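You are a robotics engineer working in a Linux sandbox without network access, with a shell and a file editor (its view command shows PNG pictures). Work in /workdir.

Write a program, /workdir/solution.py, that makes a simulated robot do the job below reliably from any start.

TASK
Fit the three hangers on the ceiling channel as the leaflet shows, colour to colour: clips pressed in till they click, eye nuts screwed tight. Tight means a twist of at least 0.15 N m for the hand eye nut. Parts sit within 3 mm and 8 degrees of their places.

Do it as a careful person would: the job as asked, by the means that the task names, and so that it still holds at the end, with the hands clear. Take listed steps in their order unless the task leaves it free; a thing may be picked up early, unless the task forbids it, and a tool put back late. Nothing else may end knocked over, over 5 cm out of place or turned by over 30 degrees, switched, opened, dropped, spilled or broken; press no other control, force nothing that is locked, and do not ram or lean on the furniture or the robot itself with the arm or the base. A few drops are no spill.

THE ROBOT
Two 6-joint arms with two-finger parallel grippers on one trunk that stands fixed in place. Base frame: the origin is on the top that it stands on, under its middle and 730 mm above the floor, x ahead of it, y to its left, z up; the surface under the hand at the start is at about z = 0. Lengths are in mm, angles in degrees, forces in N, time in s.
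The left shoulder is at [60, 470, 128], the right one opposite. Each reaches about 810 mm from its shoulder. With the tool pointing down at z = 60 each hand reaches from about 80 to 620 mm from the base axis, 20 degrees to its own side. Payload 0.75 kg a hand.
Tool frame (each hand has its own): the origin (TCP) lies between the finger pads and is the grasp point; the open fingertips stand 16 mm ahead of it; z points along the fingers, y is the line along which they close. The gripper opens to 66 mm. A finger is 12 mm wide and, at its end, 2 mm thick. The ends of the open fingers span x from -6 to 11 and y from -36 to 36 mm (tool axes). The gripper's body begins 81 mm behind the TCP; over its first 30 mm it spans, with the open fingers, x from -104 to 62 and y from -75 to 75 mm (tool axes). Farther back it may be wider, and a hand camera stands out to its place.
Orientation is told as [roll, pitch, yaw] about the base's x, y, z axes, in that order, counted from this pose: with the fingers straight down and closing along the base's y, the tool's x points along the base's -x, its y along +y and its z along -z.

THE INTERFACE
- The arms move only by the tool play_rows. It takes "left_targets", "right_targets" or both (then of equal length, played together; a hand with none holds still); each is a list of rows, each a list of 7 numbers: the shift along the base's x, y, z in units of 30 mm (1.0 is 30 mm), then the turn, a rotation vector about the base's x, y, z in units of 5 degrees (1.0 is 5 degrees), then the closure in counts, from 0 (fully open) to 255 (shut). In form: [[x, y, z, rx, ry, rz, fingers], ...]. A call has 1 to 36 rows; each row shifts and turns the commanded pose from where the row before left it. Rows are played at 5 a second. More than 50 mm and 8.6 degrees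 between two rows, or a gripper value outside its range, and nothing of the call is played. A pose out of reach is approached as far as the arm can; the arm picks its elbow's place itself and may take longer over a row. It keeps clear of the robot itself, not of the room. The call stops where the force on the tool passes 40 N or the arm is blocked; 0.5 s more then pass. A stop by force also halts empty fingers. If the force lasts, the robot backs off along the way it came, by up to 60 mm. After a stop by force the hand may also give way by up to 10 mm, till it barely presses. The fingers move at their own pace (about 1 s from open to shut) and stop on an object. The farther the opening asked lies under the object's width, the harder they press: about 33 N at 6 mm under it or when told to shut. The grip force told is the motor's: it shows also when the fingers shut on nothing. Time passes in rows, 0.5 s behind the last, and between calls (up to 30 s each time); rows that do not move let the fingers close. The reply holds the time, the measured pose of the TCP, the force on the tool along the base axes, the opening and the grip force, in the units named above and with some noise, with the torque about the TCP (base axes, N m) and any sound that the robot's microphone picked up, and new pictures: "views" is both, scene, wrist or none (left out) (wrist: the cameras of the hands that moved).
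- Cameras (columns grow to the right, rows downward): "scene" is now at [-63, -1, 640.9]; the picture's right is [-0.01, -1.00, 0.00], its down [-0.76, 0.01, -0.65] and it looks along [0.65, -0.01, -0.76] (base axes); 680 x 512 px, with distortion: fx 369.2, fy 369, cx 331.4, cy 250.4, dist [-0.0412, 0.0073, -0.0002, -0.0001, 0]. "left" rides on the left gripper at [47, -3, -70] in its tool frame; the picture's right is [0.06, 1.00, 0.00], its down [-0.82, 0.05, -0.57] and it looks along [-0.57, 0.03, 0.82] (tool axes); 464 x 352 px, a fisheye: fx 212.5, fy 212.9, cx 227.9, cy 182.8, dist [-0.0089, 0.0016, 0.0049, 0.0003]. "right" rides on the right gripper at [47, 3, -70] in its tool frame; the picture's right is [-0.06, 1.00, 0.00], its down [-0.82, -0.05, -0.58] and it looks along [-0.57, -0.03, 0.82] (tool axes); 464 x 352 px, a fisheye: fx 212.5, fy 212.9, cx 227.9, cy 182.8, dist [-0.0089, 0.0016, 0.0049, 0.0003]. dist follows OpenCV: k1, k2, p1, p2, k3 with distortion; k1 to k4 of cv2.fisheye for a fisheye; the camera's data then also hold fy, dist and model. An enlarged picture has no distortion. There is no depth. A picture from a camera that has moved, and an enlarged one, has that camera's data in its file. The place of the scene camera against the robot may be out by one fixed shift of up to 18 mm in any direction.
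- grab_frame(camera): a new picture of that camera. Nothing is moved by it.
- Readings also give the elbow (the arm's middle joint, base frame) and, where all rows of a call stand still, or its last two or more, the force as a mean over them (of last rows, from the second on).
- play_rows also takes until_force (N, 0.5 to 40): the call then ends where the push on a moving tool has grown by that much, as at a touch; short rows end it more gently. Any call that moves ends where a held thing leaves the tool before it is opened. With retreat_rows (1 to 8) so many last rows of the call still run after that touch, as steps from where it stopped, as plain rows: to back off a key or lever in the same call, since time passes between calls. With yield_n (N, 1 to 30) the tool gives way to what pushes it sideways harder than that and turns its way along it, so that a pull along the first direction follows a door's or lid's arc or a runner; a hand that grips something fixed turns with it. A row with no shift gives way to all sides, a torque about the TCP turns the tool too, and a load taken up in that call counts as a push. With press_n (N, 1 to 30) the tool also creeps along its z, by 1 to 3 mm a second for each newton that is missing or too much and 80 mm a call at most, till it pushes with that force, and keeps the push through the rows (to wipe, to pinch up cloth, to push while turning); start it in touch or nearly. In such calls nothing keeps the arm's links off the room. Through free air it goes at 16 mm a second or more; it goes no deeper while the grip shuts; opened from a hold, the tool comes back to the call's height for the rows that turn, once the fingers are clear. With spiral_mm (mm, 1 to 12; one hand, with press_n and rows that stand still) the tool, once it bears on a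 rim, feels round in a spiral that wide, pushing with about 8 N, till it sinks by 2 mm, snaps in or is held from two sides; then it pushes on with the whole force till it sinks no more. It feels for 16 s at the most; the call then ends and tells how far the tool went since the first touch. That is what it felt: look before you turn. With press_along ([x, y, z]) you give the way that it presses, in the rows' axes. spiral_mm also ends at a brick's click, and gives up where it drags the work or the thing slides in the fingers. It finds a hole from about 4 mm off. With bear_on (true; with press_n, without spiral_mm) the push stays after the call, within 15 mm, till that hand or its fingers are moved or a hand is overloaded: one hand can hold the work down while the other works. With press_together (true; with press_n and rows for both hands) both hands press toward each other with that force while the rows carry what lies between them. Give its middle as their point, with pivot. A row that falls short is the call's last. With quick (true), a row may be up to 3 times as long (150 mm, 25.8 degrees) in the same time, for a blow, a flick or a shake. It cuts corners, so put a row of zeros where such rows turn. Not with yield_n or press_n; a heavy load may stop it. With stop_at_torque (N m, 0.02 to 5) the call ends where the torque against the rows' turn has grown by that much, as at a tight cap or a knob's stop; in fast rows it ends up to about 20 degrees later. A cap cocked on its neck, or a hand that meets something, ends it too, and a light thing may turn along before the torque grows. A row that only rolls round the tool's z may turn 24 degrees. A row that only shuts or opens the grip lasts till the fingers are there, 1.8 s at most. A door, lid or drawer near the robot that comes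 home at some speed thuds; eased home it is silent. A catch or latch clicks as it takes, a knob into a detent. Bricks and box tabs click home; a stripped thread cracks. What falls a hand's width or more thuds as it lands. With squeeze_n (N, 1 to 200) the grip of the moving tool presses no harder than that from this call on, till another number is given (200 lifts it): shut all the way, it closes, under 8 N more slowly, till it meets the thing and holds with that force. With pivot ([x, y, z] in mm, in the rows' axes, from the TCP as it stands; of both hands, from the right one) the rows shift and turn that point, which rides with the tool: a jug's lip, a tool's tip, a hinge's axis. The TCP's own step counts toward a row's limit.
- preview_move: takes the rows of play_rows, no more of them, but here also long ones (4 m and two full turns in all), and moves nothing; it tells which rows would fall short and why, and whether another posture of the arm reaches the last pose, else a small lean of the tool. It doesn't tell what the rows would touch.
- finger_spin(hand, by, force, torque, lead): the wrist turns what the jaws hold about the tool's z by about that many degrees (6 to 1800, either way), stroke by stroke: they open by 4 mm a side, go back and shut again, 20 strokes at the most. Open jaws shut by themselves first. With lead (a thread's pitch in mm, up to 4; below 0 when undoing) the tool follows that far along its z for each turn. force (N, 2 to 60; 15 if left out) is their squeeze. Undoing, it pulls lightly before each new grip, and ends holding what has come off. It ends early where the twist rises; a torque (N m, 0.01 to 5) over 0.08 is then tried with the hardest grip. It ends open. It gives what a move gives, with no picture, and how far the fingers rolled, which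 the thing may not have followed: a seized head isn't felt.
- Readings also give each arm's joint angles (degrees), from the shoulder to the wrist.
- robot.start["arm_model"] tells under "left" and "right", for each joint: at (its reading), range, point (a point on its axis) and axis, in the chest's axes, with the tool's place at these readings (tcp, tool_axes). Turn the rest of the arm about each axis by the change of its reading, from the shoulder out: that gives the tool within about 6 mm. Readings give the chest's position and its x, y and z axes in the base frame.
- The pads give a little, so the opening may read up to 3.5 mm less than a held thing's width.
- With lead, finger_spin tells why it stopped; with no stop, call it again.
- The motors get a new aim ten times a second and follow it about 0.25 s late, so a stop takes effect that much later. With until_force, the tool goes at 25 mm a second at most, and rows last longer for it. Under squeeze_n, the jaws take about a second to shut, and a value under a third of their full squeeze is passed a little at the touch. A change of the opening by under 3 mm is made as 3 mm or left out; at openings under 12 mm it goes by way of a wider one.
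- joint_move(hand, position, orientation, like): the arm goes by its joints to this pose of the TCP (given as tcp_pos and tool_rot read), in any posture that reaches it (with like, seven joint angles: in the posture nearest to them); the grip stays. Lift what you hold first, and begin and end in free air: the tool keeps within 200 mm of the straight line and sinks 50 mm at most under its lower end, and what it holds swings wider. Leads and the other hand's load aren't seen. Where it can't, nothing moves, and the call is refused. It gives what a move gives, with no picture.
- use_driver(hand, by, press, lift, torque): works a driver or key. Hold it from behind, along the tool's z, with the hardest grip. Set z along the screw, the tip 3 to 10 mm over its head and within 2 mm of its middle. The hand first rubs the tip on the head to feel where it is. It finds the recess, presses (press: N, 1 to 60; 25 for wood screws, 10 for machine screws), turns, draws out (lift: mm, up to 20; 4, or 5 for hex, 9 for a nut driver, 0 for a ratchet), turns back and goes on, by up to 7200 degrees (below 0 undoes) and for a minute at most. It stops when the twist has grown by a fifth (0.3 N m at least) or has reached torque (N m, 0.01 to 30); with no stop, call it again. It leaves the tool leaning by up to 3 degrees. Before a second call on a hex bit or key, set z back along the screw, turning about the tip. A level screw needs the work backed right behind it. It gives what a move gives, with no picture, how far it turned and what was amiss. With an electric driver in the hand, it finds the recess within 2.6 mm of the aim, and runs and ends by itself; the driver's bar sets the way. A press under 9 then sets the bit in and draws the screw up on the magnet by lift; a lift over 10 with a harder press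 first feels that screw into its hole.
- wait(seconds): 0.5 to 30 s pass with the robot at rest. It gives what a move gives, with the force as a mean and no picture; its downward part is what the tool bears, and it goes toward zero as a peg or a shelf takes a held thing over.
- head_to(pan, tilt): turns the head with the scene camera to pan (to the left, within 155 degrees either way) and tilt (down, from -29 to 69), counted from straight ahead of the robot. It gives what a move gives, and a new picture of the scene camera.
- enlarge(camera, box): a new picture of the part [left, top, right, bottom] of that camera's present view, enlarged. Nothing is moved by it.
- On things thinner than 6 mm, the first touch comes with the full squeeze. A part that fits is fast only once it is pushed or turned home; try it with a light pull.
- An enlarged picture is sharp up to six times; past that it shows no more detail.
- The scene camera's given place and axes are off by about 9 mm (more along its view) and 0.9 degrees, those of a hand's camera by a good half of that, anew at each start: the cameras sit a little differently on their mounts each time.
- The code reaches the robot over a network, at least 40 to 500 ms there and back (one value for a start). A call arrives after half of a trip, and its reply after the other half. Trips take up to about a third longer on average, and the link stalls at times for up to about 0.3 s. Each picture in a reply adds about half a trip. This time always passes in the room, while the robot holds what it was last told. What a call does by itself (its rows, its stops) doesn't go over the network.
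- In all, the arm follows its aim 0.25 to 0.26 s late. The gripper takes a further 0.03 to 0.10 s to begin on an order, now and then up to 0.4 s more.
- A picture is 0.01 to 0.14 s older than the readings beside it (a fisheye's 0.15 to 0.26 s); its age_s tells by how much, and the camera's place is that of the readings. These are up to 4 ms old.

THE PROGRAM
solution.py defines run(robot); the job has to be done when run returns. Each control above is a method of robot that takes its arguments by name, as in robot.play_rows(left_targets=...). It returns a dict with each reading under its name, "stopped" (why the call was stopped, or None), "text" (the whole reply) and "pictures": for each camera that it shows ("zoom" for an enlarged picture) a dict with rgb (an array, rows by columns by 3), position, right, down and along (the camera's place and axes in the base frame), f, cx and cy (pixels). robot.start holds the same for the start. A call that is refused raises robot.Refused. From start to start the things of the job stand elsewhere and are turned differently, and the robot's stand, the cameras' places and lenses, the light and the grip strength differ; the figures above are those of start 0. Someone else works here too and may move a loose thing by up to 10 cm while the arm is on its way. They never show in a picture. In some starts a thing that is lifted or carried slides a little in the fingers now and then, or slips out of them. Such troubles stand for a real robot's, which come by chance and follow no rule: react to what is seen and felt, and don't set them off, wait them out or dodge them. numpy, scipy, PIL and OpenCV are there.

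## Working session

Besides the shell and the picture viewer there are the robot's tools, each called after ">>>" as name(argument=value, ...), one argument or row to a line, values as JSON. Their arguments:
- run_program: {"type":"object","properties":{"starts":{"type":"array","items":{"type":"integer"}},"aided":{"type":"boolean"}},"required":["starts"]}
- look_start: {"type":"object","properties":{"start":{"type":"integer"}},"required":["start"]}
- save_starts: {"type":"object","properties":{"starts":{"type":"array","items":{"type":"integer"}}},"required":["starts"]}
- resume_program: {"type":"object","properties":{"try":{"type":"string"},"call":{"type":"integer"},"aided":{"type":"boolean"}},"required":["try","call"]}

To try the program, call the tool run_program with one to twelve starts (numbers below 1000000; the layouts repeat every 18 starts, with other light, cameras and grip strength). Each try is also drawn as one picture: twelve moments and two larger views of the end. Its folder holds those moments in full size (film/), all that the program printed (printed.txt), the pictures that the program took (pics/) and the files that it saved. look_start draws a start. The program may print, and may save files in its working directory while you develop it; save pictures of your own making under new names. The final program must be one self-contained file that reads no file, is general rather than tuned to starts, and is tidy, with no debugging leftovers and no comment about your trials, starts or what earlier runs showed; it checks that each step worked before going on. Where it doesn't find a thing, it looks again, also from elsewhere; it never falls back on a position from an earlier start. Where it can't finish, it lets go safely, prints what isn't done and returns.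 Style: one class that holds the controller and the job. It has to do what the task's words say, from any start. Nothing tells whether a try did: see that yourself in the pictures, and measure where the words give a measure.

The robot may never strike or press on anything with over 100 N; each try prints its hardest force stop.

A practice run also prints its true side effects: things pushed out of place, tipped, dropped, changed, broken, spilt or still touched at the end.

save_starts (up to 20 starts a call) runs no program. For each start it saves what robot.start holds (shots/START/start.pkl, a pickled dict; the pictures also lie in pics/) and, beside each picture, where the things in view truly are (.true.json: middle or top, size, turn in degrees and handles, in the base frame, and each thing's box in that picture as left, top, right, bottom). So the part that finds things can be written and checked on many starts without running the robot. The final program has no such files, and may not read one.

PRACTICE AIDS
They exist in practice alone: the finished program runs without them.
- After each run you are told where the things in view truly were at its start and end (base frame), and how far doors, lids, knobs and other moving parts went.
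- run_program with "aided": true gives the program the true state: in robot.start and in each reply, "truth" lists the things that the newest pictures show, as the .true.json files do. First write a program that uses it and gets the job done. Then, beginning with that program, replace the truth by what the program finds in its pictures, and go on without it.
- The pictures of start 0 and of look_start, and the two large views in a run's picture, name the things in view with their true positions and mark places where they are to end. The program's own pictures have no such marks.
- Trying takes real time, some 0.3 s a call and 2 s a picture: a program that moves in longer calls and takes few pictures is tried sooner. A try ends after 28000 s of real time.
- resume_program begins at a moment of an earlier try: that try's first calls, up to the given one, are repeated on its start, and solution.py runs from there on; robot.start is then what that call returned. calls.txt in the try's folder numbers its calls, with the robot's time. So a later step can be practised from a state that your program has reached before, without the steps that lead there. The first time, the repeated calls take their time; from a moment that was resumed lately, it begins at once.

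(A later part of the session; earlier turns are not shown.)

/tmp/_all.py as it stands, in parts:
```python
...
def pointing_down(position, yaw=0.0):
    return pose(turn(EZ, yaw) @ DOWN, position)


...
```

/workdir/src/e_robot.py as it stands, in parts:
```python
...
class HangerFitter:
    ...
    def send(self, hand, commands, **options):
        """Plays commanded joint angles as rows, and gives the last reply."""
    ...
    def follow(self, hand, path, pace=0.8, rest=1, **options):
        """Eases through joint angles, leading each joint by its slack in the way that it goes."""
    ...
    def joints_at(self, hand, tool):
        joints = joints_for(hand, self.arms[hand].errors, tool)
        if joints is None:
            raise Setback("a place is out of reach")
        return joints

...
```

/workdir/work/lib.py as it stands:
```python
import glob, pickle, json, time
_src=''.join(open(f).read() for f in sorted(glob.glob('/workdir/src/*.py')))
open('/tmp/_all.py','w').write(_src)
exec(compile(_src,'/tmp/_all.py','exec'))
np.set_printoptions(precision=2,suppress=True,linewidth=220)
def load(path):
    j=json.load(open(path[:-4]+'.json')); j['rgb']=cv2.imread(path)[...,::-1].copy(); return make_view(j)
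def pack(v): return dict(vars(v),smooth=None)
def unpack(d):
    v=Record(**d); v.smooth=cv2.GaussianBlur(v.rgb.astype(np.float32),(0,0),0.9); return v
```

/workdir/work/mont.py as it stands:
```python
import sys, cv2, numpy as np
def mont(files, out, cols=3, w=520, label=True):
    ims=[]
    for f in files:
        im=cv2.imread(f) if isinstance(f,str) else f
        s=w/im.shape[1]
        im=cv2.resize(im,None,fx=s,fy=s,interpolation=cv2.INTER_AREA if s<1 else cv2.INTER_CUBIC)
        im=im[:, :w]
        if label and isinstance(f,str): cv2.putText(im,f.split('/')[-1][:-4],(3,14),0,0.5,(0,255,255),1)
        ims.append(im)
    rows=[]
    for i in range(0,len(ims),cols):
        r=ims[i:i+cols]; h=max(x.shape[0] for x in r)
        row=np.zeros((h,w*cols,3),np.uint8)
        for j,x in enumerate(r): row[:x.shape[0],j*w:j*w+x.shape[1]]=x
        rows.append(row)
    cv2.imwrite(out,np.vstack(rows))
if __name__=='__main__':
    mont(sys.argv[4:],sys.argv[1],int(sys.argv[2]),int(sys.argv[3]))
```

```bash
cd /workdir; grep -v True runs/007_start0/out.txt | cut -c1-190 | head -62
```

```text
   3.9 go [-0.7  1.9  2.7  1.1 -0.1  0.2] strain [ 0.21 -0.53 -0.11 -0.44 -0.48  0.15] [-1 -1 -1  1  1 -1]
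   7.8 go [-0.7 -2.5  0.7 -0.9  0.  -0.4] strain [ 0.12 -0.46  0.78  0.22 -0.16 -0.07] [ 1 -1  1 -1  1  1]
  15.4 go [-0.3  -4.5  -5.1  -1.6  -0.5   0.29] strain [ 0.46  0.55  0.26 -0.08 -0.52  0.36] [ 1  1  1 -1 -1  1]
  15.4 sight right [-0.57 10.22  6.83 -1.76 -1.55  3.94] [-0.24  1.11 -0.83 -0.41 -0.11 -0.05]
  22.8 go [-2.05  4.49 -0.23  1.04  1.63 -0.12] strain [ 0.89  0.07 -0.51 -0.78 -0.49  0.37] [ 1  1 -1  1 -1 -1]
  22.8 sight right [ 2.71  4.25 -5.11  0.46  0.57 -0.02] [ 0.16  0.04 -0.09  0.    0.03  0.04]
  34.5 go [-3.15 -1.17 -4.25 -2.23  0.63 -0.4 ] strain [-0.82 -1.12  0.79  1.6  -0.81 -1.34] [-1 -1  1  1 -1  1]
  34.5 sight right [-4.25  2.57  1.46 -0.51 -0.7  -0.6 ] [-1.76 -0.48  1.68  0.13 -0.51 -0.09]
  41.0 go [ 3.59 -1.97 -0.87  0.42 -0.37  0.94] strain [ 0.26  0.06 -0.89  0.64  0.11 -0.71] [ 1  1 -1 -1  1 -1]
  41.0 sight right [ 3.37  0.07  1.23  0.15  0.53 -0.09] [ 0.31 -0.01  0.11  0.01  0.15 -0.05]
  46.4 go [-1.9  -0.84 -5.07 -0.87  0.62  0.07] strain [-0.55 -1.53  0.29  0.47 -0.8   0.23] [-1 -1  1 -1 -1  1]
  46.4 sight right [-3.87  2.05 -0.13  0.27 -0.14  0.11] [-0.79 -0.14  0.47  0.08 -0.07  0.02]
  57.0 go [-2.43  2.34  4.14  2.15  1.13 -0.84] strain [ 0.48 -0.8   1.   -1.11 -1.39  0.98] [-1 -1  1  1 -1 -1]
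  57.0 sight right [-0.28 -0.9   0.09 -0.16 -0.47 -0.07] [-0.15 -0.59 -0.08 -0.03 -0.19 -0.02]
  70.2 go [-0.68 -0.61 -1.25 -1.78 -0.84 -0.4 ] strain [ 0.07 -0.43  0.11  0.61 -1.69 -0.32] [ 1  1 -1  1  1  1]
  70.2 sight right [-0.36 -0.87 -0.6   0.05 -0.1  -0.19] [-0.38 -0.44 -0.45  0.04 -0.1  -0.16]
  79.9 go [ 5.34 -2.11 -2.72  1.1  -1.01  0.31] strain [-0.09  0.18 -0.93 -0.17  0.28 -0.43] [-1  1 -1 -1  1 -1]
  79.9 sight right [-1.84  2.07  0.19 -0.23 -0.34 -0.07] [-1.48  1.4   0.12 -0.16 -0.24 -0.06]
[-1.02  9.12  1.21  1.92  1.13 -0.65 -1.87 -0.38 -1.49 -0.   -0.03 -0.05 -0.37 -0.08 -0.   -2.5   1.78 -6.31 -0.52 -0.13 -0.19]
  85.3 go [-4.51  1.5  -4.95 -0.17  0.82 -0.06] strain [ 0.29 -1.19 -0.05  0.49 -0.08  0.1 ] [ 1 -1  1  1 -1  1]
  87.5 go [ 2.16 -3.41  1.81 -0.39 -1.06  0.77] strain [-0.45  0.39 -0.59  0.4   0.07 -0.46] [-1  1  1 -1 -1 -1]
  88.8   fine [-2.51  3.32  2.65  0.51  0.89 -0.98] dq [-0.04  0.58 -0.54  1.21  0.15  0.24] left [-0.03 -0.08  0.68 -1.11 -0.58 -0.58] u [-0.33  0.5  -0.65  0.65  0.3   0.4 ]
  90.1   fine [ 2.18 -2.34 -3.24 -0.49 -0.85  1.09] dq [-0.03 -0.08  0.68 -1.11 -0.58 -0.58] left [-0.05 -0.08 -0.55  1.07  0.63  0.6 ] u [-0.31 -0.5   0.65 -0.65 -0.3  -0.4 ]
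  91.3   fine [-1.89  2.75  1.98  0.4   0.7  -0.97] dq [-0.05 -0.08 -0.55  1.07  0.63  0.6 ] left [-0.02 -0.1   0.56 -0.87 -0.45 -0.65] u [-0.34 -0.5  -0.65  0.65  0.3   0.4 ]
  92.6   fine [ 2.61 -2.83 -2.24 -0.59 -0.85  0.98] dq [-0.02 -0.1   0.56 -0.87 -0.45 -0.65] left [ 0.01 -0.02 -0.44  1.12  0.37  0.53] u [-0.23 -0.5   0.65 -0.65 -0.3  -0.4 ]
  92.6 sight right [-0.59  0.28  0.93 -0.09  0.09 -0.19] [-0.43  0.35  0.85 -0.1   0.09 -0.18]
  96.3 go [-3.78  2.95  1.24  0.48  1.28 -0.93] strain [-0.23 -1.14 -1.06  0.54  0.1  -0.47] [-1 -1 -1  1  1  1]
 101.7 go [ 2.32 -2.86 -1.83 -0.02 -0.23  1.23] strain [ 0.18 -0.87 -0.51 -0.54  0.08  0.28] [-1 -1  1 -1 -1 -1]
 104.2 go [-0.91  1.47  1.73  0.84  0.92 -1.05] strain [ 0.6   0.28 -0.41 -0.56  0.1   0.91] [ 1  1  1  1 -1  1]
 105.4   fine [ 4.09 -3.06 -0.45 -0.55 -0.92  0.64] dq [ 0.35  0.16  0.1  -1.32  0.02 -0.17] left [ 0.17  0.06 -0.2   1.17  0.12  0.34] u [ 0.35  0.5   0.65 -0.65  0.12 -0.4 ]
 106.7   fine [-1.74  2.89  2.25  0.43  0.73 -0.67] dq [ 0.17  0.06 -0.2   1.17  0.12  0.34] left [ 0.   -0.11  0.64 -0.92 -0.51 -0.31] u [ 0.35  0.5  -0.65  0.65  0.3   0.4 ]
 108.0   fine [ 1.12 -2.35 -3.61 -0.44 -0.52  0.65] dq [ 0.   -0.11  0.64 -0.92 -0.51 -0.31] left [-0.03 -0.09 -0.61  0.73  0.58  0.33] u [ 0.15 -0.5   0.65 -0.65 -0.3  -0.4 ]
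 109.0   fine [-2.31  1.97  1.95  0.32  0.84 -0.37] dq [-0.03 -0.09 -0.61  0.73  0.58  0.33] left [ 0.02 -0.03  0.45 -0.96 -0.55  0.02] u [-0.1  -0.5  -0.65  0.65  0.3   0.4 ]
 109.0 sight right [-0.42 -0.14 -0.76  0.37  0.07 -0.12] [-0.27 -0.2  -0.69  0.32  0.07 -0.1 ]
 112.5 go [ 3.48 -2.04 -0.2  -0.66 -0.93 -0.2 ] strain [ 0.43 -0.97 -1.36 -0.68  0.11  0.72] [ 1 -1 -1 -1  1  1]
 118.2 go [-1.06  2.26  2.51 -0.05 -0.69 -0.57] strain [-0.32  0.34 -1.15  0.85  0.4   0.28] [-1  1 -1  1  1  1]
 120.4 go [ 1.42 -3.49 -4.57 -0.56 -0.82  0.32] strain [-0.32  0.43 -0.66  0.58  0.56 -0.25] [-1  1  1 -1 -1 -1]
 121.5   fine [-1.81  2.98  3.14  0.43  0.75 -0.6 ] dq [-0.    0.09 -0.81  1.03  0.76  0.27] left [-0.01 -0.03  0.41 -1.01 -0.37 -0.48] u [-0.19  0.5  -0.65  0.65  0.3   0.4 ]
 122.5   fine [ 0.78 -3.01 -3.81 -0.38 -0.42  0.41] dq [-0.01 -0.03  0.41 -1.01 -0.37 -0.48] left [ 0.04  0.02 -0.65  0.69  0.47  0.45] u [-0.09 -0.07  0.65 -0.65 -0.3  -0.4 ]
 123.6   fine [-0.65  2.13  5.07  0.24  0.56 -0.1 ] dq [ 0.04  0.02 -0.65  0.69  0.47  0.45] left [ 0.   -0.04  0.89 -0.59 -0.98 -0.31] u [ 0.22  0.06 -0.65  0.65  0.3   0.4 ]
 124.6   fine [ 0.97 -2.71 -5.1  -0.38 -0.62  0.22] dq [ 0.   -0.04  0.89 -0.59 -0.98 -0.31] left [ 0.01  0.01 -0.83  0.75  0.87  0.32] u [ 0.12 -0.32  0.65 -0.65 -0.3  -0.4 ]
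 124.6 sight right [ 0.55 -0.61 -0.07  0.25  0.21 -0.09] [ 0.55 -0.54 -0.08  0.21  0.19 -0.07]
 128.1 go [-0.79  2.27  2.81  0.24  0.75  0.04] strain [ 0.18 -1.03 -1.13  0.97  0.3   0.33] [ 1 -1 -1  1  1  1]
 133.5 go [ 1.98 -1.14  0.28  0.48  0.17 -0.07] strain [ 0.76  0.33 -1.54 -0.57  0.79 -0.23] [ 1  1 -1 -1  1 -1]
 135.8 go [-5.04 -0.37 -4.35  0.05  1.11 -0.3 ] strain [ 0.66  0.3  -1.03 -0.41  0.57  0.37] [ 1  1  1  1 -1  1]
 137.1   fine [ 4.9  -1.03  3.62 -0.41 -0.72  0.41] dq [-0.09 -0.03 -0.78 -1.14  0.38 -0.2 ] left [ 0.19 -0.06  0.68  1.07 -0.59  0.55] u [-0.35 -0.24 -0.65 -0.65  0.3  -0.4 ]
 138.1   fine [-5.39  1.26 -4.1   0.25  0.58 -0.19] dq [ 0.19 -0.06  0.68  1.07 -0.59  0.55] left [-0.35 -0.02 -0.69 -0.86  0.62 -0.52] u [ 0.35 -0.5   0.65  0.65 -0.3   0.4 ]
 139.4   fine [ 4.53 -1.74  3.71 -0.31 -0.64  0.27] dq [-0.35 -0.02 -0.69 -0.86  0.62 -0.52] left [ 0.25  0.15  0.36  0.91 -0.44  0.45] u [-0.35 -0.18 -0.65 -0.65  0.3  -0.4 ]
 140.4   fine [-3.16  0.9  -3.39  0.54  0.58 -0.29] dq [ 0.25  0.15  0.36  0.91 -0.44  0.45] left [-0.06  0.09 -0.66 -0.88  0.78 -0.32] u [ 0.35  0.5   0.65  0.65 -0.3   0.4 ]
 140.4 sight right [ 0.9  -0.44  0.17  0.21  0.11 -0.24] [ 0.84 -0.51  0.16  0.2   0.1  -0.21]
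 143.9 go [ 2.96 -0.69  4.89 -0.32 -0.53 -0.04] strain [ 0.15 -0.82 -1.49 -0.7   0.53  0.07] [-1 -1 -1 -1  1 -1]
 149.6 go [ 0.44  1.53  2.96  0.69 -0.41 -0.53] strain [ 0.07 -0.43 -0.02  0.12  0.03  0.55] [-1 -1  1  1 -1  1]
 152.0 go [-0.27 -3.69 -0.09 -0.92 -0.33  1.19] strain [ 0.74  0.82 -0.35 -0.02  0.05  0.28] [ 1  1  1 -1 -1 -1]
 153.3   fine [-0.81  3.55  1.01  0.83  0.36 -1.45] dq [-0.03  0.25 -0.33  1.17  0.03  0.53] left [-0.08  0.    0.22 -1.07 -0.21 -0.94] u [-0.14  0.5  -0.65  0.65 -0.17  0.4 ]
 154.6   fine [ 0.51 -4.4  -1.74 -0.72 -0.12  1.3 ] dq [-0.08  0.    0.22 -1.07 -0.21 -0.94] left [ 0.32 -0.07 -0.31  0.85  0.22  1.15] u [-0.35  0.19  0.65 -0.65 -0.3  -0.4 ]
 155.9   fine [-1.78  4.27  1.86  0.42  0.27 -0.95] dq [ 0.32 -0.07 -0.31  0.85  0.22  1.15] left [-0.53  0.14  0.25 -0.59 -0.46 -1.15] u [ 0.35 -0.5  -0.65  0.65  0.3   0.4 ]
 157.1   fine [ 1.35 -2.67 -2.08 -0.71  0.06  0.79] dq [-0.53  0.14  0.25 -0.59 -0.46 -1.15] left [ 0.15 -0.46  0.09  0.75  0.03  0.53] u [-0.35  0.5   0.65 -0.65 -0.3  -0.4 ]
 157.1 sight right [-0.42 -0.55  0.47 -0.18 -0.05  0.08] [-0.27 -0.3   0.35 -0.15 -0.06  0.07]
 160.8 go [-0.25  4.39  2.1   0.89  0.28 -0.45] strain [ 0.55 -0.6  -0.88  0.25  0.13  0.32] [ 1 -1 -1  1  1  1]
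 166.2 go [ 2.33 -3.33  0.46 -0.14  0.26  0.34] strain [ 1.2   0.29 -0.69 -0.88  0.05  0.55] [ 1  1 -1 -1  1 -1]
 168.7 go [-2.44 -1.73 -1.25 -0.1   0.21  0.29] strain [ 1.2   0.54 -0.06 -0.83 -0.3   1.55] [ 1  1  1 -1 -1  1]
 169.8   fine [-0.44  3.24  0.44  0.72  0.44 -0.83] dq [ 0.    0.26 -0.67  0.05  0.25  0.21] left [ 0.07 -0.21  0.58 -1.1  -0.37 -0.06] u [ 0.24  0.5  -0.65 -0.57  0.3   0.4 ]
```

```bash
cd /workdir; cat > solution.py <<'EOF'
import sys; sys.path.insert(0,'/workdir/work')
from lib import *
def run(robot):
    s=HangerFitter(robot); h='right'; a=s.arms[h]; L=[]
    rng=np.random.default_rng(0)
    for P,yaw in (([278,-200,150],0),([278,10,150],90)):
        q=s.joints_at(h,pointing_down(P,yaw)); s.follow(h,[q]); c0=a.joints+a.strain
        def step(kind,cs):
            before=(a.joints+a.strain,a.joints); s.send(h,np.array(cs)); L.append((kind,P[1],before[0]-c0,before[1]-c0,a.joints+a.strain-c0,a.joints-c0))
        for n in (1,6):
            for i in range(45):
                c=a.joints+a.strain; t=c0+rng.uniform(-1.2,1.2,6) if i%2 else c+rng.uniform(-.5,.5,6)
                step(n,[c+(t-c)*(k+1)/n for k in range(n)])
                if i%9==8: step(0,[t])
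        for i in range(24):
            t=c0+rng.uniform(-.6,.6,6); A=np.array([.8,1,1.3,.6,.6,.8])
            step(-1 if i<12 else -2,[t+A*k for k in ((1,-.85,.7,-.55,.4,-.25,0) if i<12 else (1,1,-.8,-.8,.6,.6,-.4,-.4,0))])
    pickle.dump(L,open('fric.pkl','wb'))
EOF
python3 - <<'EOF'
import sys; sys.path.insert(0,'/workdir/work')
from lib import *
from mont import mont
D=pickle.load(open('runs/007_start0/data.pkl','rb'))
V=[(n,v) for n,v,*_ in D['views'] if not n.endswith('full')]
print([n for n,v in V])
mont([v['rgb'][...,::-1] for n,v in V if n!='grip'],'work/a.png',5,310)
mont([v['rgb'][...,::-1] for n,v in V if n=='grip'],'work/b.png',3,480)
EOF
```

```text
['chan', 'chan', 'chan', 'chan', 'nut', 'nut', 'nut', 'nut', 'damp', 'damp', 'damp', 'grip', 'grip', 'grip', 'grip', 'grip', 'grip', 'grip', 'clipg', 'clipg', 'clipg', 'clipg', 'clipb', 'clipb', 'clipb']
```

>>> run_program(
  starts=[0,11],
)

```text
start 0: the program ran to its end; ended at 380 s after 250 calls; force stops 0; side effects: none; picture: runs/008_start0/film.png
truly, at the start (base frame, mm): rubber damper middle [464.0, -3.0, 28.0], turned -147.0 degrees; rubber damper middle [481.0, -89.0, 28.0], turned 97.0 degrees; rubber damper middle [469.0, -243.0, 28.0], turned 107.0 degrees; hanger clip middle [192.0, 176.0, 36.0], turned 179.0 degrees; hand eye nut middle [226.0, -336.0, 22.0], turned -23.0 degrees; hanger clip middle [402.0, 357.0, 29.0], turned -5.0 degrees; hand eye nut middle [376.0, -440.0, 22.0], turned -175.0 degrees; hanger clip middle [431.0, 144.0, 36.0], turned 39.0 degrees; hand eye nut middle [343.0, -349.0, 22.0], turned -113.0 degrees; orange work t-shirt middle [542.0, 449.0, 44.0], its own corners (two of the hem, then the upper outer ends) [[550.0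, 355.0, 4.0], [523.0, 459.0, 2.0], [671.0, 368.0, 12.0], [483.0, 380.0, 1.0]], the middle of its top edge [574.0, 559.0, 4.0], 12% lying open; ceiling channel middle [278.0, -93.0, 24.0], turned -90.0 degrees; hanger kit board middle [348.0, -93.0, 14.0], turned -90.0 degrees
truly, at the end (base frame, mm): rubber damper middle [464.0, -3.0, 28.0], turned -147.0 degrees; rubber damper middle [481.0, -89.0, 28.0], turned 97.0 degrees; hanger clip middle [192.0, 176.0, 36.0], turned 179.0 degrees; hand eye nut middle [226.0, -336.0, 22.0], turned -23.0 degrees; hanger clip middle [402.0, 357.0, 29.0], turned -5.0 degrees; hanger clip middle [431.0, 144.0, 36.0], turned 39.0 degrees; hand eye nut middle [343.0, -349.0, 22.0], turned -113.0 degrees; ceiling channel middle [278.0, -93.0, 24.0], turned -90.0 degrees; hanger kit board middle [348.0, -93.0, 14.0], turned -90.0 degrees; orange work t-shirt middle [542.0, 449.0, 44.0], its own corners (two of the hem, then the upper outer ends) [[550.0, 355.0, 4.0], [523.0, 459.0, 2.0], [671.0, 368.0, 12.0], [483.0, 380.0, 1.0]], the middle of its top edge [574.0, 559.0, 4.0], 12% lying open; hanger leaflet middle [620.0, -93.0, 133.0], turned -90.0 degrees

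start 11: the program ran to its end; ended at 361 s after 250 calls; force stops 0; side effects: none; picture: runs/008_start11/film.png
truly, at the start (base frame, mm): rubber damper middle [344.0, -226.0, 28.0], turned 42.0 degrees; rubber damper middle [410.0, 163.0, 28.0], turned -53.0 degrees; rubber damper middle [447.0, 66.0, 28.0], turned -19.0 degrees; hanger clip middle [219.0, 133.0, 36.0], turned -30.0 degrees; hand eye nut middle [288.0, -328.0, 22.0], turned 1.0 degrees; hanger clip middle [430.0, 310.0, 36.0], turned 47.0 degrees; hand eye nut middle [423.0, -418.0, 22.0], turned 172.0 degrees; hanger clip middle [495.0, 210.0, 36.0], turned 20.0 degrees; hand eye nut middle [334.0, -318.0, 22.0], turned -83.0 degrees; orange work t-shirt middle [542.0, 499.0, 44.0], its own corners (two of the hem, then the upper outer ends) [[550.0, 405.0, 4.0], [523.0, 509.0, 2.0], [671.0, 418.0, 12.0], [483.0, 430.0, 1.0]], the middle of its top edge [574.0, 609.0, 4.0], 12% lying open; ceiling channel middle [278.0, -43.0, 24.0], turned -90.0 degrees; hanger kit board middle [348.0, -43.0, 14.0], turned -90.0 degrees
truly, at the end (base frame, mm): rubber damper middle [344.0, -226.0, 28.0], turned 42.0 degrees; rubber damper middle [410.0, 163.0, 28.0], turned -53.0 degrees; rubber damper middle [447.0, 66.0, 28.0], turned -19.0 degrees; hanger clip middle [219.0, 133.0, 36.0], turned -30.0 degrees; hand eye nut middle [288.0, -328.0, 22.0], turned 1.0 degrees; hanger clip middle [430.0, 310.0, 36.0], turned 47.0 degrees; hanger clip middle [495.0, 210.0, 36.0], turned 20.0 degrees; hand eye nut middle [334.0, -318.0, 22.0], turned -83.0 degrees; ceiling channel middle [278.0, -43.0, 24.0], turned -90.0 degrees; hanger kit board middle [348.0, -43.0, 14.0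], turned -90.0 degrees; orange work t-shirt middle [542.0, 499.0, 44.0], its own corners (two of the hem, then the upper outer ends) [[550.0, 405.0, 4.0], [523.0, 509.0, 2.0], [671.0, 418.0, 12.0], [483.0, 430.0, 1.0]], the middle of its top edge [574.0, 609.0, 4.0], 12% lying open; hanger leaflet middle [628.0, -54.0, 133.0], turned -90.0 degrees
```

View /workdir/work/a.png

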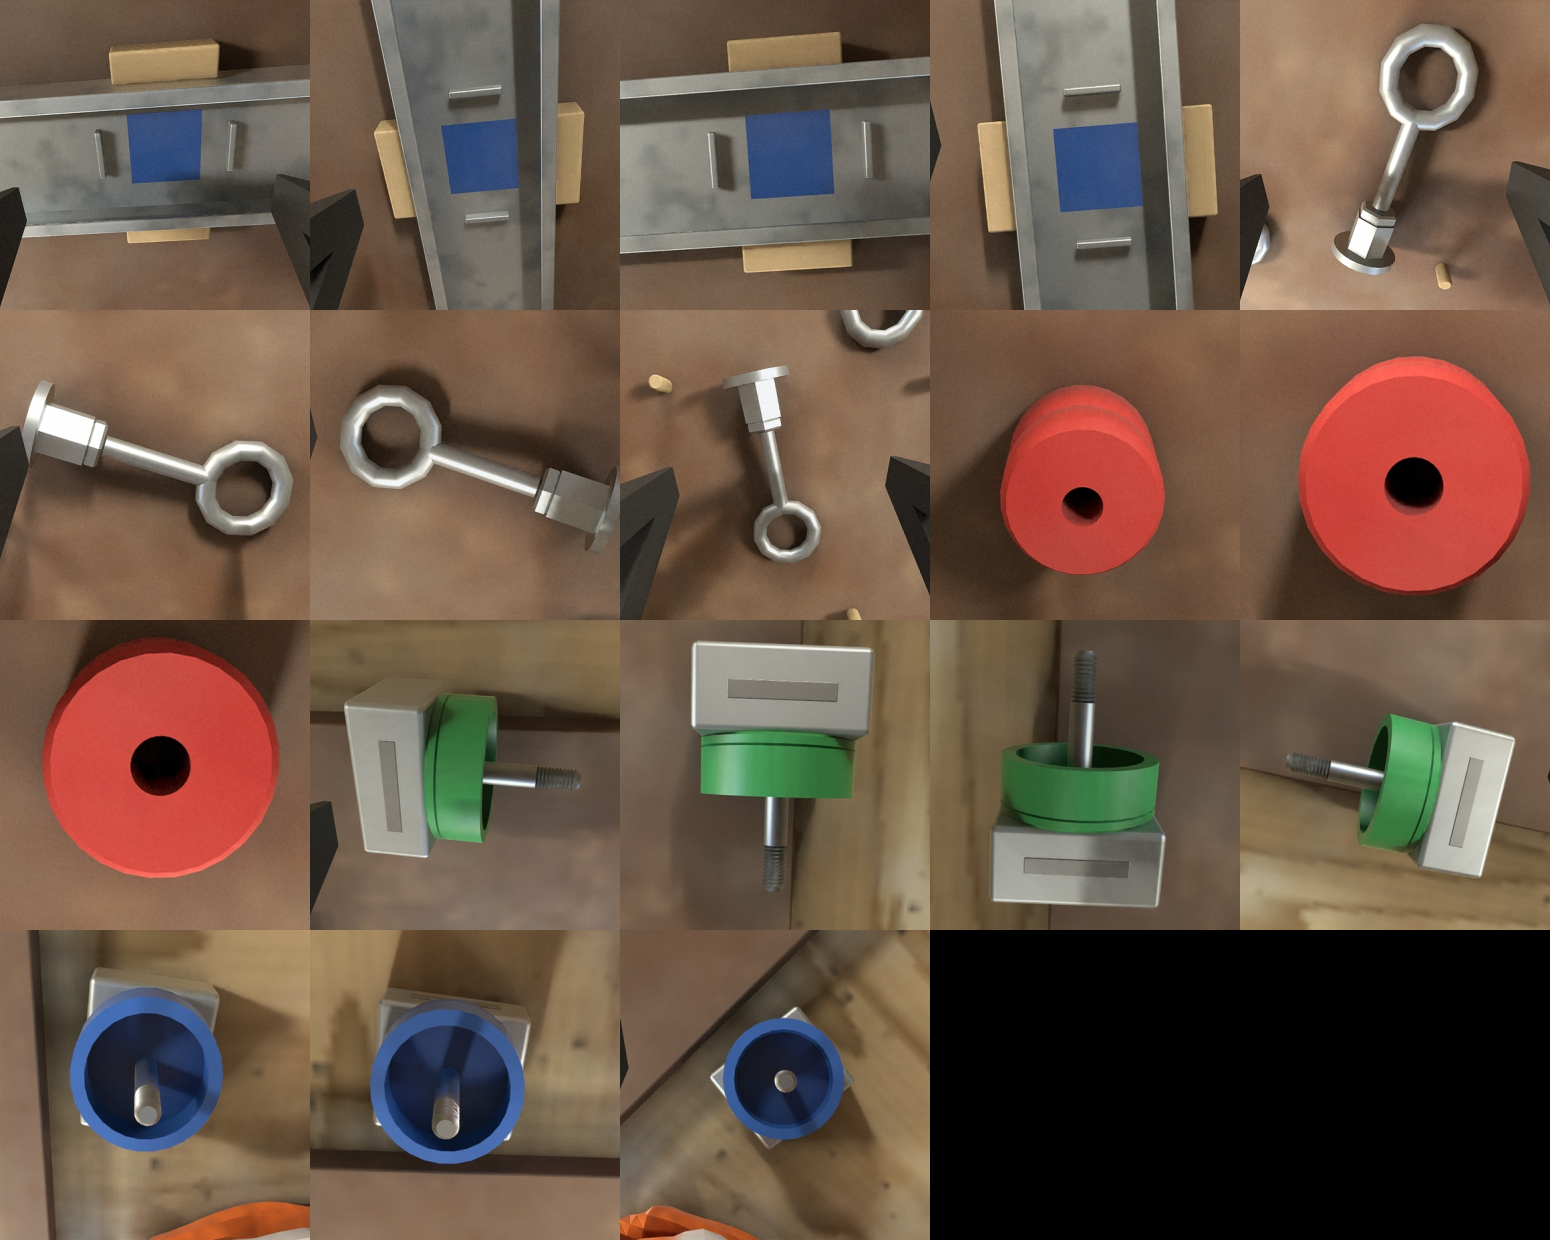

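```bash
cd /workdir; ls; ls src work runs; wc -l src/*.py; cat src/a_geom.py
```

```text
pics
runs
shots
solution.py
src
start0
work
runs:
002_start3
003_start0
004_start0
005_start0
005_start11
005_start13
006_start0
007_start0
008_start0
008_start11

src:
a_geom.py
b_board.py
c_shapes.py
e_robot.py

work:
__pycache__
a.png
b.png
cal0.py
dbg.png
dev.py
kfit.py
kin.py
lib.py
loc0.pkl
loc0.py
loc11.pkl
loc13.pkl
m0.png
m1.png
m2.png
mont.py
o0.png
o11.png
o13.png
sc0.npy
sc11.npy
sc13.npy
t_board.py
t_fing.py
t_fric.py
vis.py
  210 src/a_geom.py
  188 src/b_board.py
   10 src/c_shapes.py
  188 src/e_robot.py
  596 total
"""Fits three acoustic hangers (clip, rubber damper, eye nut) on a ceiling channel."""
from types import SimpleNamespace as Record

import cv2
import numpy as np
from scipy.optimize import least_squares
from scipy.spatial.transform import Rotation

# Lengths are in mm and angles in degrees. A pose is a 4 x 4 matrix in the base frame.
EX, EY, EZ = np.eye(3)
DOWN = np.diag([-1.0, 1.0, -1.0])
HANDS = ("right", "left")


# ---------------------------------------------------------------- poses

def turn(axis, angle=1.0):
    return cv2.Rodrigues(np.radians(np.asarray(axis, float) * angle))[0]


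def turn_vector(matrix):
    return np.degrees(Rotation.from_matrix(matrix).as_rotvec())


def pose(rotation=np.eye(3), position=(0, 0, 0)):
    result = np.eye(4)
    result[:3, :3], result[:3, 3] = rotation, position
    return result


def inverse(a):
    return pose(a[:3, :3].T, -a[:3, :3].T @ a[:3, 3])


def carry(a, points):
    return np.asarray(points, float) @ a[:3, :3].T + a[:3, 3]


def shifted(a, shift):
    return pose(a[:3, :3], a[:3, 3] + shift)


def nudged(a, step):
    """The pose shifted by step[:3] and turned about its own origin by step[3:]."""
    return pose(turn(step[3:]) @ a[:3, :3], a[:3, 3] + step[:3])


def gap(a, b):
    """The step that nudges a to b."""
    return np.r_[b[:3, 3] - a[:3, 3], turn_vector(b[:3, :3] @ a[:3, :3].T)]


def norm(v):
    return np.linalg.norm(v, axis=-1)


def unit(v):
    return v / (norm(v)[..., None] + 1e-12)


def angle_between(a, b):
    return np.degrees(np.arccos(np.clip(unit(a) @ unit(b), -1, 1)))


def swing(a, b):
    """The shortest rotation that takes direction a to direction b."""
    return turn(unit(np.cross(a, b)), angle_between(a, b))


def heading(v):
    return np.degrees(np.arctan2(v[1], v[0]))


def wrap(angle, period=360.0):
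    return (angle + period / 2) % period - period / 2


def pointing_down(position, yaw=0.0):
    return pose(turn(EZ, yaw) @ DOWN, position)


# ---------------------------------------------------------------- the arms

SHOULDER = {"left": np.array([60.0, 470.0, 128.0]), "right": np.array([60.0, -470.0, 128.0])}
AXES = np.array([EZ, EY, EY, EZ, EY, EZ])
LINKS = np.array([[0, 0, 0], [59.55, 0, 300], [0, 0, 200], [0, 0, 100], [0, 0, 104.7], [0, 0, 95]], float)
JOINT_LOW = np.array([-170, -100, 20, -165, 12, -168])
JOINT_HIGH = np.array([170, 66, 172, 165, 121, 168])
LINK_MASSES = ((1, (0, 0, 200), 0.8), (2, (0, 0, 100), 0.33), (3, (0, 0, 80), 0.41),
               (4, (0, 0, 60), 0.12), (5, (-15, 0, -20), 0.7))


def link_poses(hand, joints):
    """The poses of the six links and of the tool."""
    rotation, position, poses = np.eye(3), SHOULDER[hand], []
    for axis, link, angle in zip(AXES, LINKS, joints):
        rotation = rotation @ turn(axis, angle)
        poses.append(pose(rotation, position))
        position = position + rotation @ link
    return poses + [pose(rotation, position)]


def forward(hand, joints):
    return link_poses(hand, joints)[-1]


def backward(hand, tool):
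    """The joint angles for a tool pose (elbow up, wrist bent forward), or None out of reach."""
    wrist = tool[:3, 3] - (LINKS[4, 2] + LINKS[5, 2]) * tool[:3, 2] - SHOULDER[hand]
    upper, lower = norm(LINKS[1]), LINKS[2, 2] + LINKS[3, 2]
    crook = np.arctan2(LINKS[1, 0], LINKS[1, 2])
    cosine = (wrist @ wrist - upper ** 2 - lower ** 2) / (2 * upper * lower)
    if abs(cosine) > 1:
        return None
    bend = np.arccos(cosine)
    lift = np.arctan2(norm(wrist[:2]), wrist[2]) - np.arctan2(lower * np.sin(bend), upper + lower * cosine)
    arm = np.degrees([np.arctan2(wrist[1], wrist[0]), lift - crook, bend + crook])
    m = (turn(EZ, arm[0]) @ turn(EY, arm[1] + arm[2])).T @ tool[:3, :3]
    return np.r_[arm, np.degrees([np.arctan2(m[1, 2], m[0, 2]), np.arccos(np.clip(m[2, 2], -1, 1)),
                                  np.arctan2(m[2, 1], -m[2, 0])])]


def gravity_torques(hand, joints):
    links, torques = link_poses(hand, joints), np.zeros(6)
    for link, centre, mass in LINK_MASSES:
        at = carry(links[link], centre)
        for i in range(link + 1):
            arm, axis = at - links[i][:3, 3], links[i][:3, :3] @ AXES[i]
            torques[i] += (axis[1] * arm[0] - axis[0] * arm[1]) * mass * 9.81e-3
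    return torques


# ---------------------------------------------------------------- pictures

def make_view(picture):
    u, _, vt = np.linalg.svd(np.array([picture["right"], picture["down"], picture["along"]]).T)
    told = pose(u @ vt, picture["position"])
    rgb = np.ascontiguousarray(picture["rgb"])
    return Record(rgb=rgb, told=told, pose=told, size=np.array(rgb.shape[1::-1]), model=picture.get("model"),
                  focal=np.array([picture["f"], picture.get("fy", picture["f"])]),
                  centre=np.array([picture["cx"], picture["cy"]]), dist=picture.get("dist"),
                  smooth=cv2.GaussianBlur(rgb.astype(np.float32), (0, 0), 0.9), hidden=None)


def project(view, points):
    local = (np.asarray(points, float) - view.pose[:3, 3]) @ view.pose[:3, :3]
    flat, depth, k = local[..., :2], local[..., 2:], view.dist
    if view.model == "fisheye":
        radius = norm(flat)[..., None] + 1e-9
        angle = np.arctan2(radius, depth)
        flat = flat / radius * angle * np.polyval([k[3], k[2], k[1], k[0], 1], angle ** 2)
    else:
        flat = flat / np.maximum(depth, 1e-3)
        if view.model:
            flat = flat * np.polyval([k[1], k[0], 1], norm(flat)[..., None] ** 2)
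    return flat * view.focal + view.centre


def on_plane(view, pixels, height):
    """Where the rays through pixels of an enlarged picture meet a level plane."""
    flat = (np.asarray(pixels, float) - view.centre) / view.focal
    rays = np.concatenate([flat, np.ones_like(flat[..., :1])], -1) @ view.pose[:3, :3].T
    return view.pose[:3, 3] + rays * (height - view.pose[2, 3]) / rays[..., 2:]


def border_distance(view, pixels):
    return np.minimum(pixels, view.size - 1 - pixels).min(-1)


def sample(image, pixels):
    pixels = np.clip(pixels, -1e4, 1e4).astype(np.float32)
    if pixels.ndim == 2:
        return sample(image, pixels[None])[0]
    return cv2.remap(image, pixels[..., 0], pixels[..., 1], cv2.INTER_LINEAR, borderMode=cv2.BORDER_REPLICATE)


def grid(xs, ys, height):
    x, y = np.meshgrid(xs, ys, indexing="ij")
    return np.stack([x, y, np.full(x.shape, float(height))], -1)


def mosaic(views, points):
    """The colours that the views show at a grid of points, and which of them they show."""
    colours, best = np.zeros(points.shape[:2] + (3,), np.float32), np.zeros(points.shape[:2])
    for view in views:
        pixels = project(view, points)
        inside = border_distance(view, pixels)
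        colours[inside > best] = sample(view.smooth, pixels)[inside > best]
        best = np.maximum(best, inside)
    return colours, best > 1


def blur(image, sigma):
    return cv2.GaussianBlur(image.astype(np.float32), (0, 0), sigma)


def grow(mask, radius):
    disc = cv2.getStructuringElement(cv2.MORPH_ELLIPSE, (2 * radius + 1, 2 * radius + 1))
    return cv2.dilate(mask.astype(np.uint8), disc) > 0


def grain(colours, valid, fine, coarse):
    """The surface's texture, free of its lighting."""
    light = np.log(colours.mean(-1) + 6) * valid
    fine, coarse = (blur(light, s) / (blur(valid, s) + 1e-4) for s in (fine, coarse))
    return ((fine - coarse) * valid).astype(np.float32)


def peak_offset(before, at, after):
    return np.clip(0.5 * (before - after) / (before - 2 * at + after - 1e-9), -0.5, 0.5)
```

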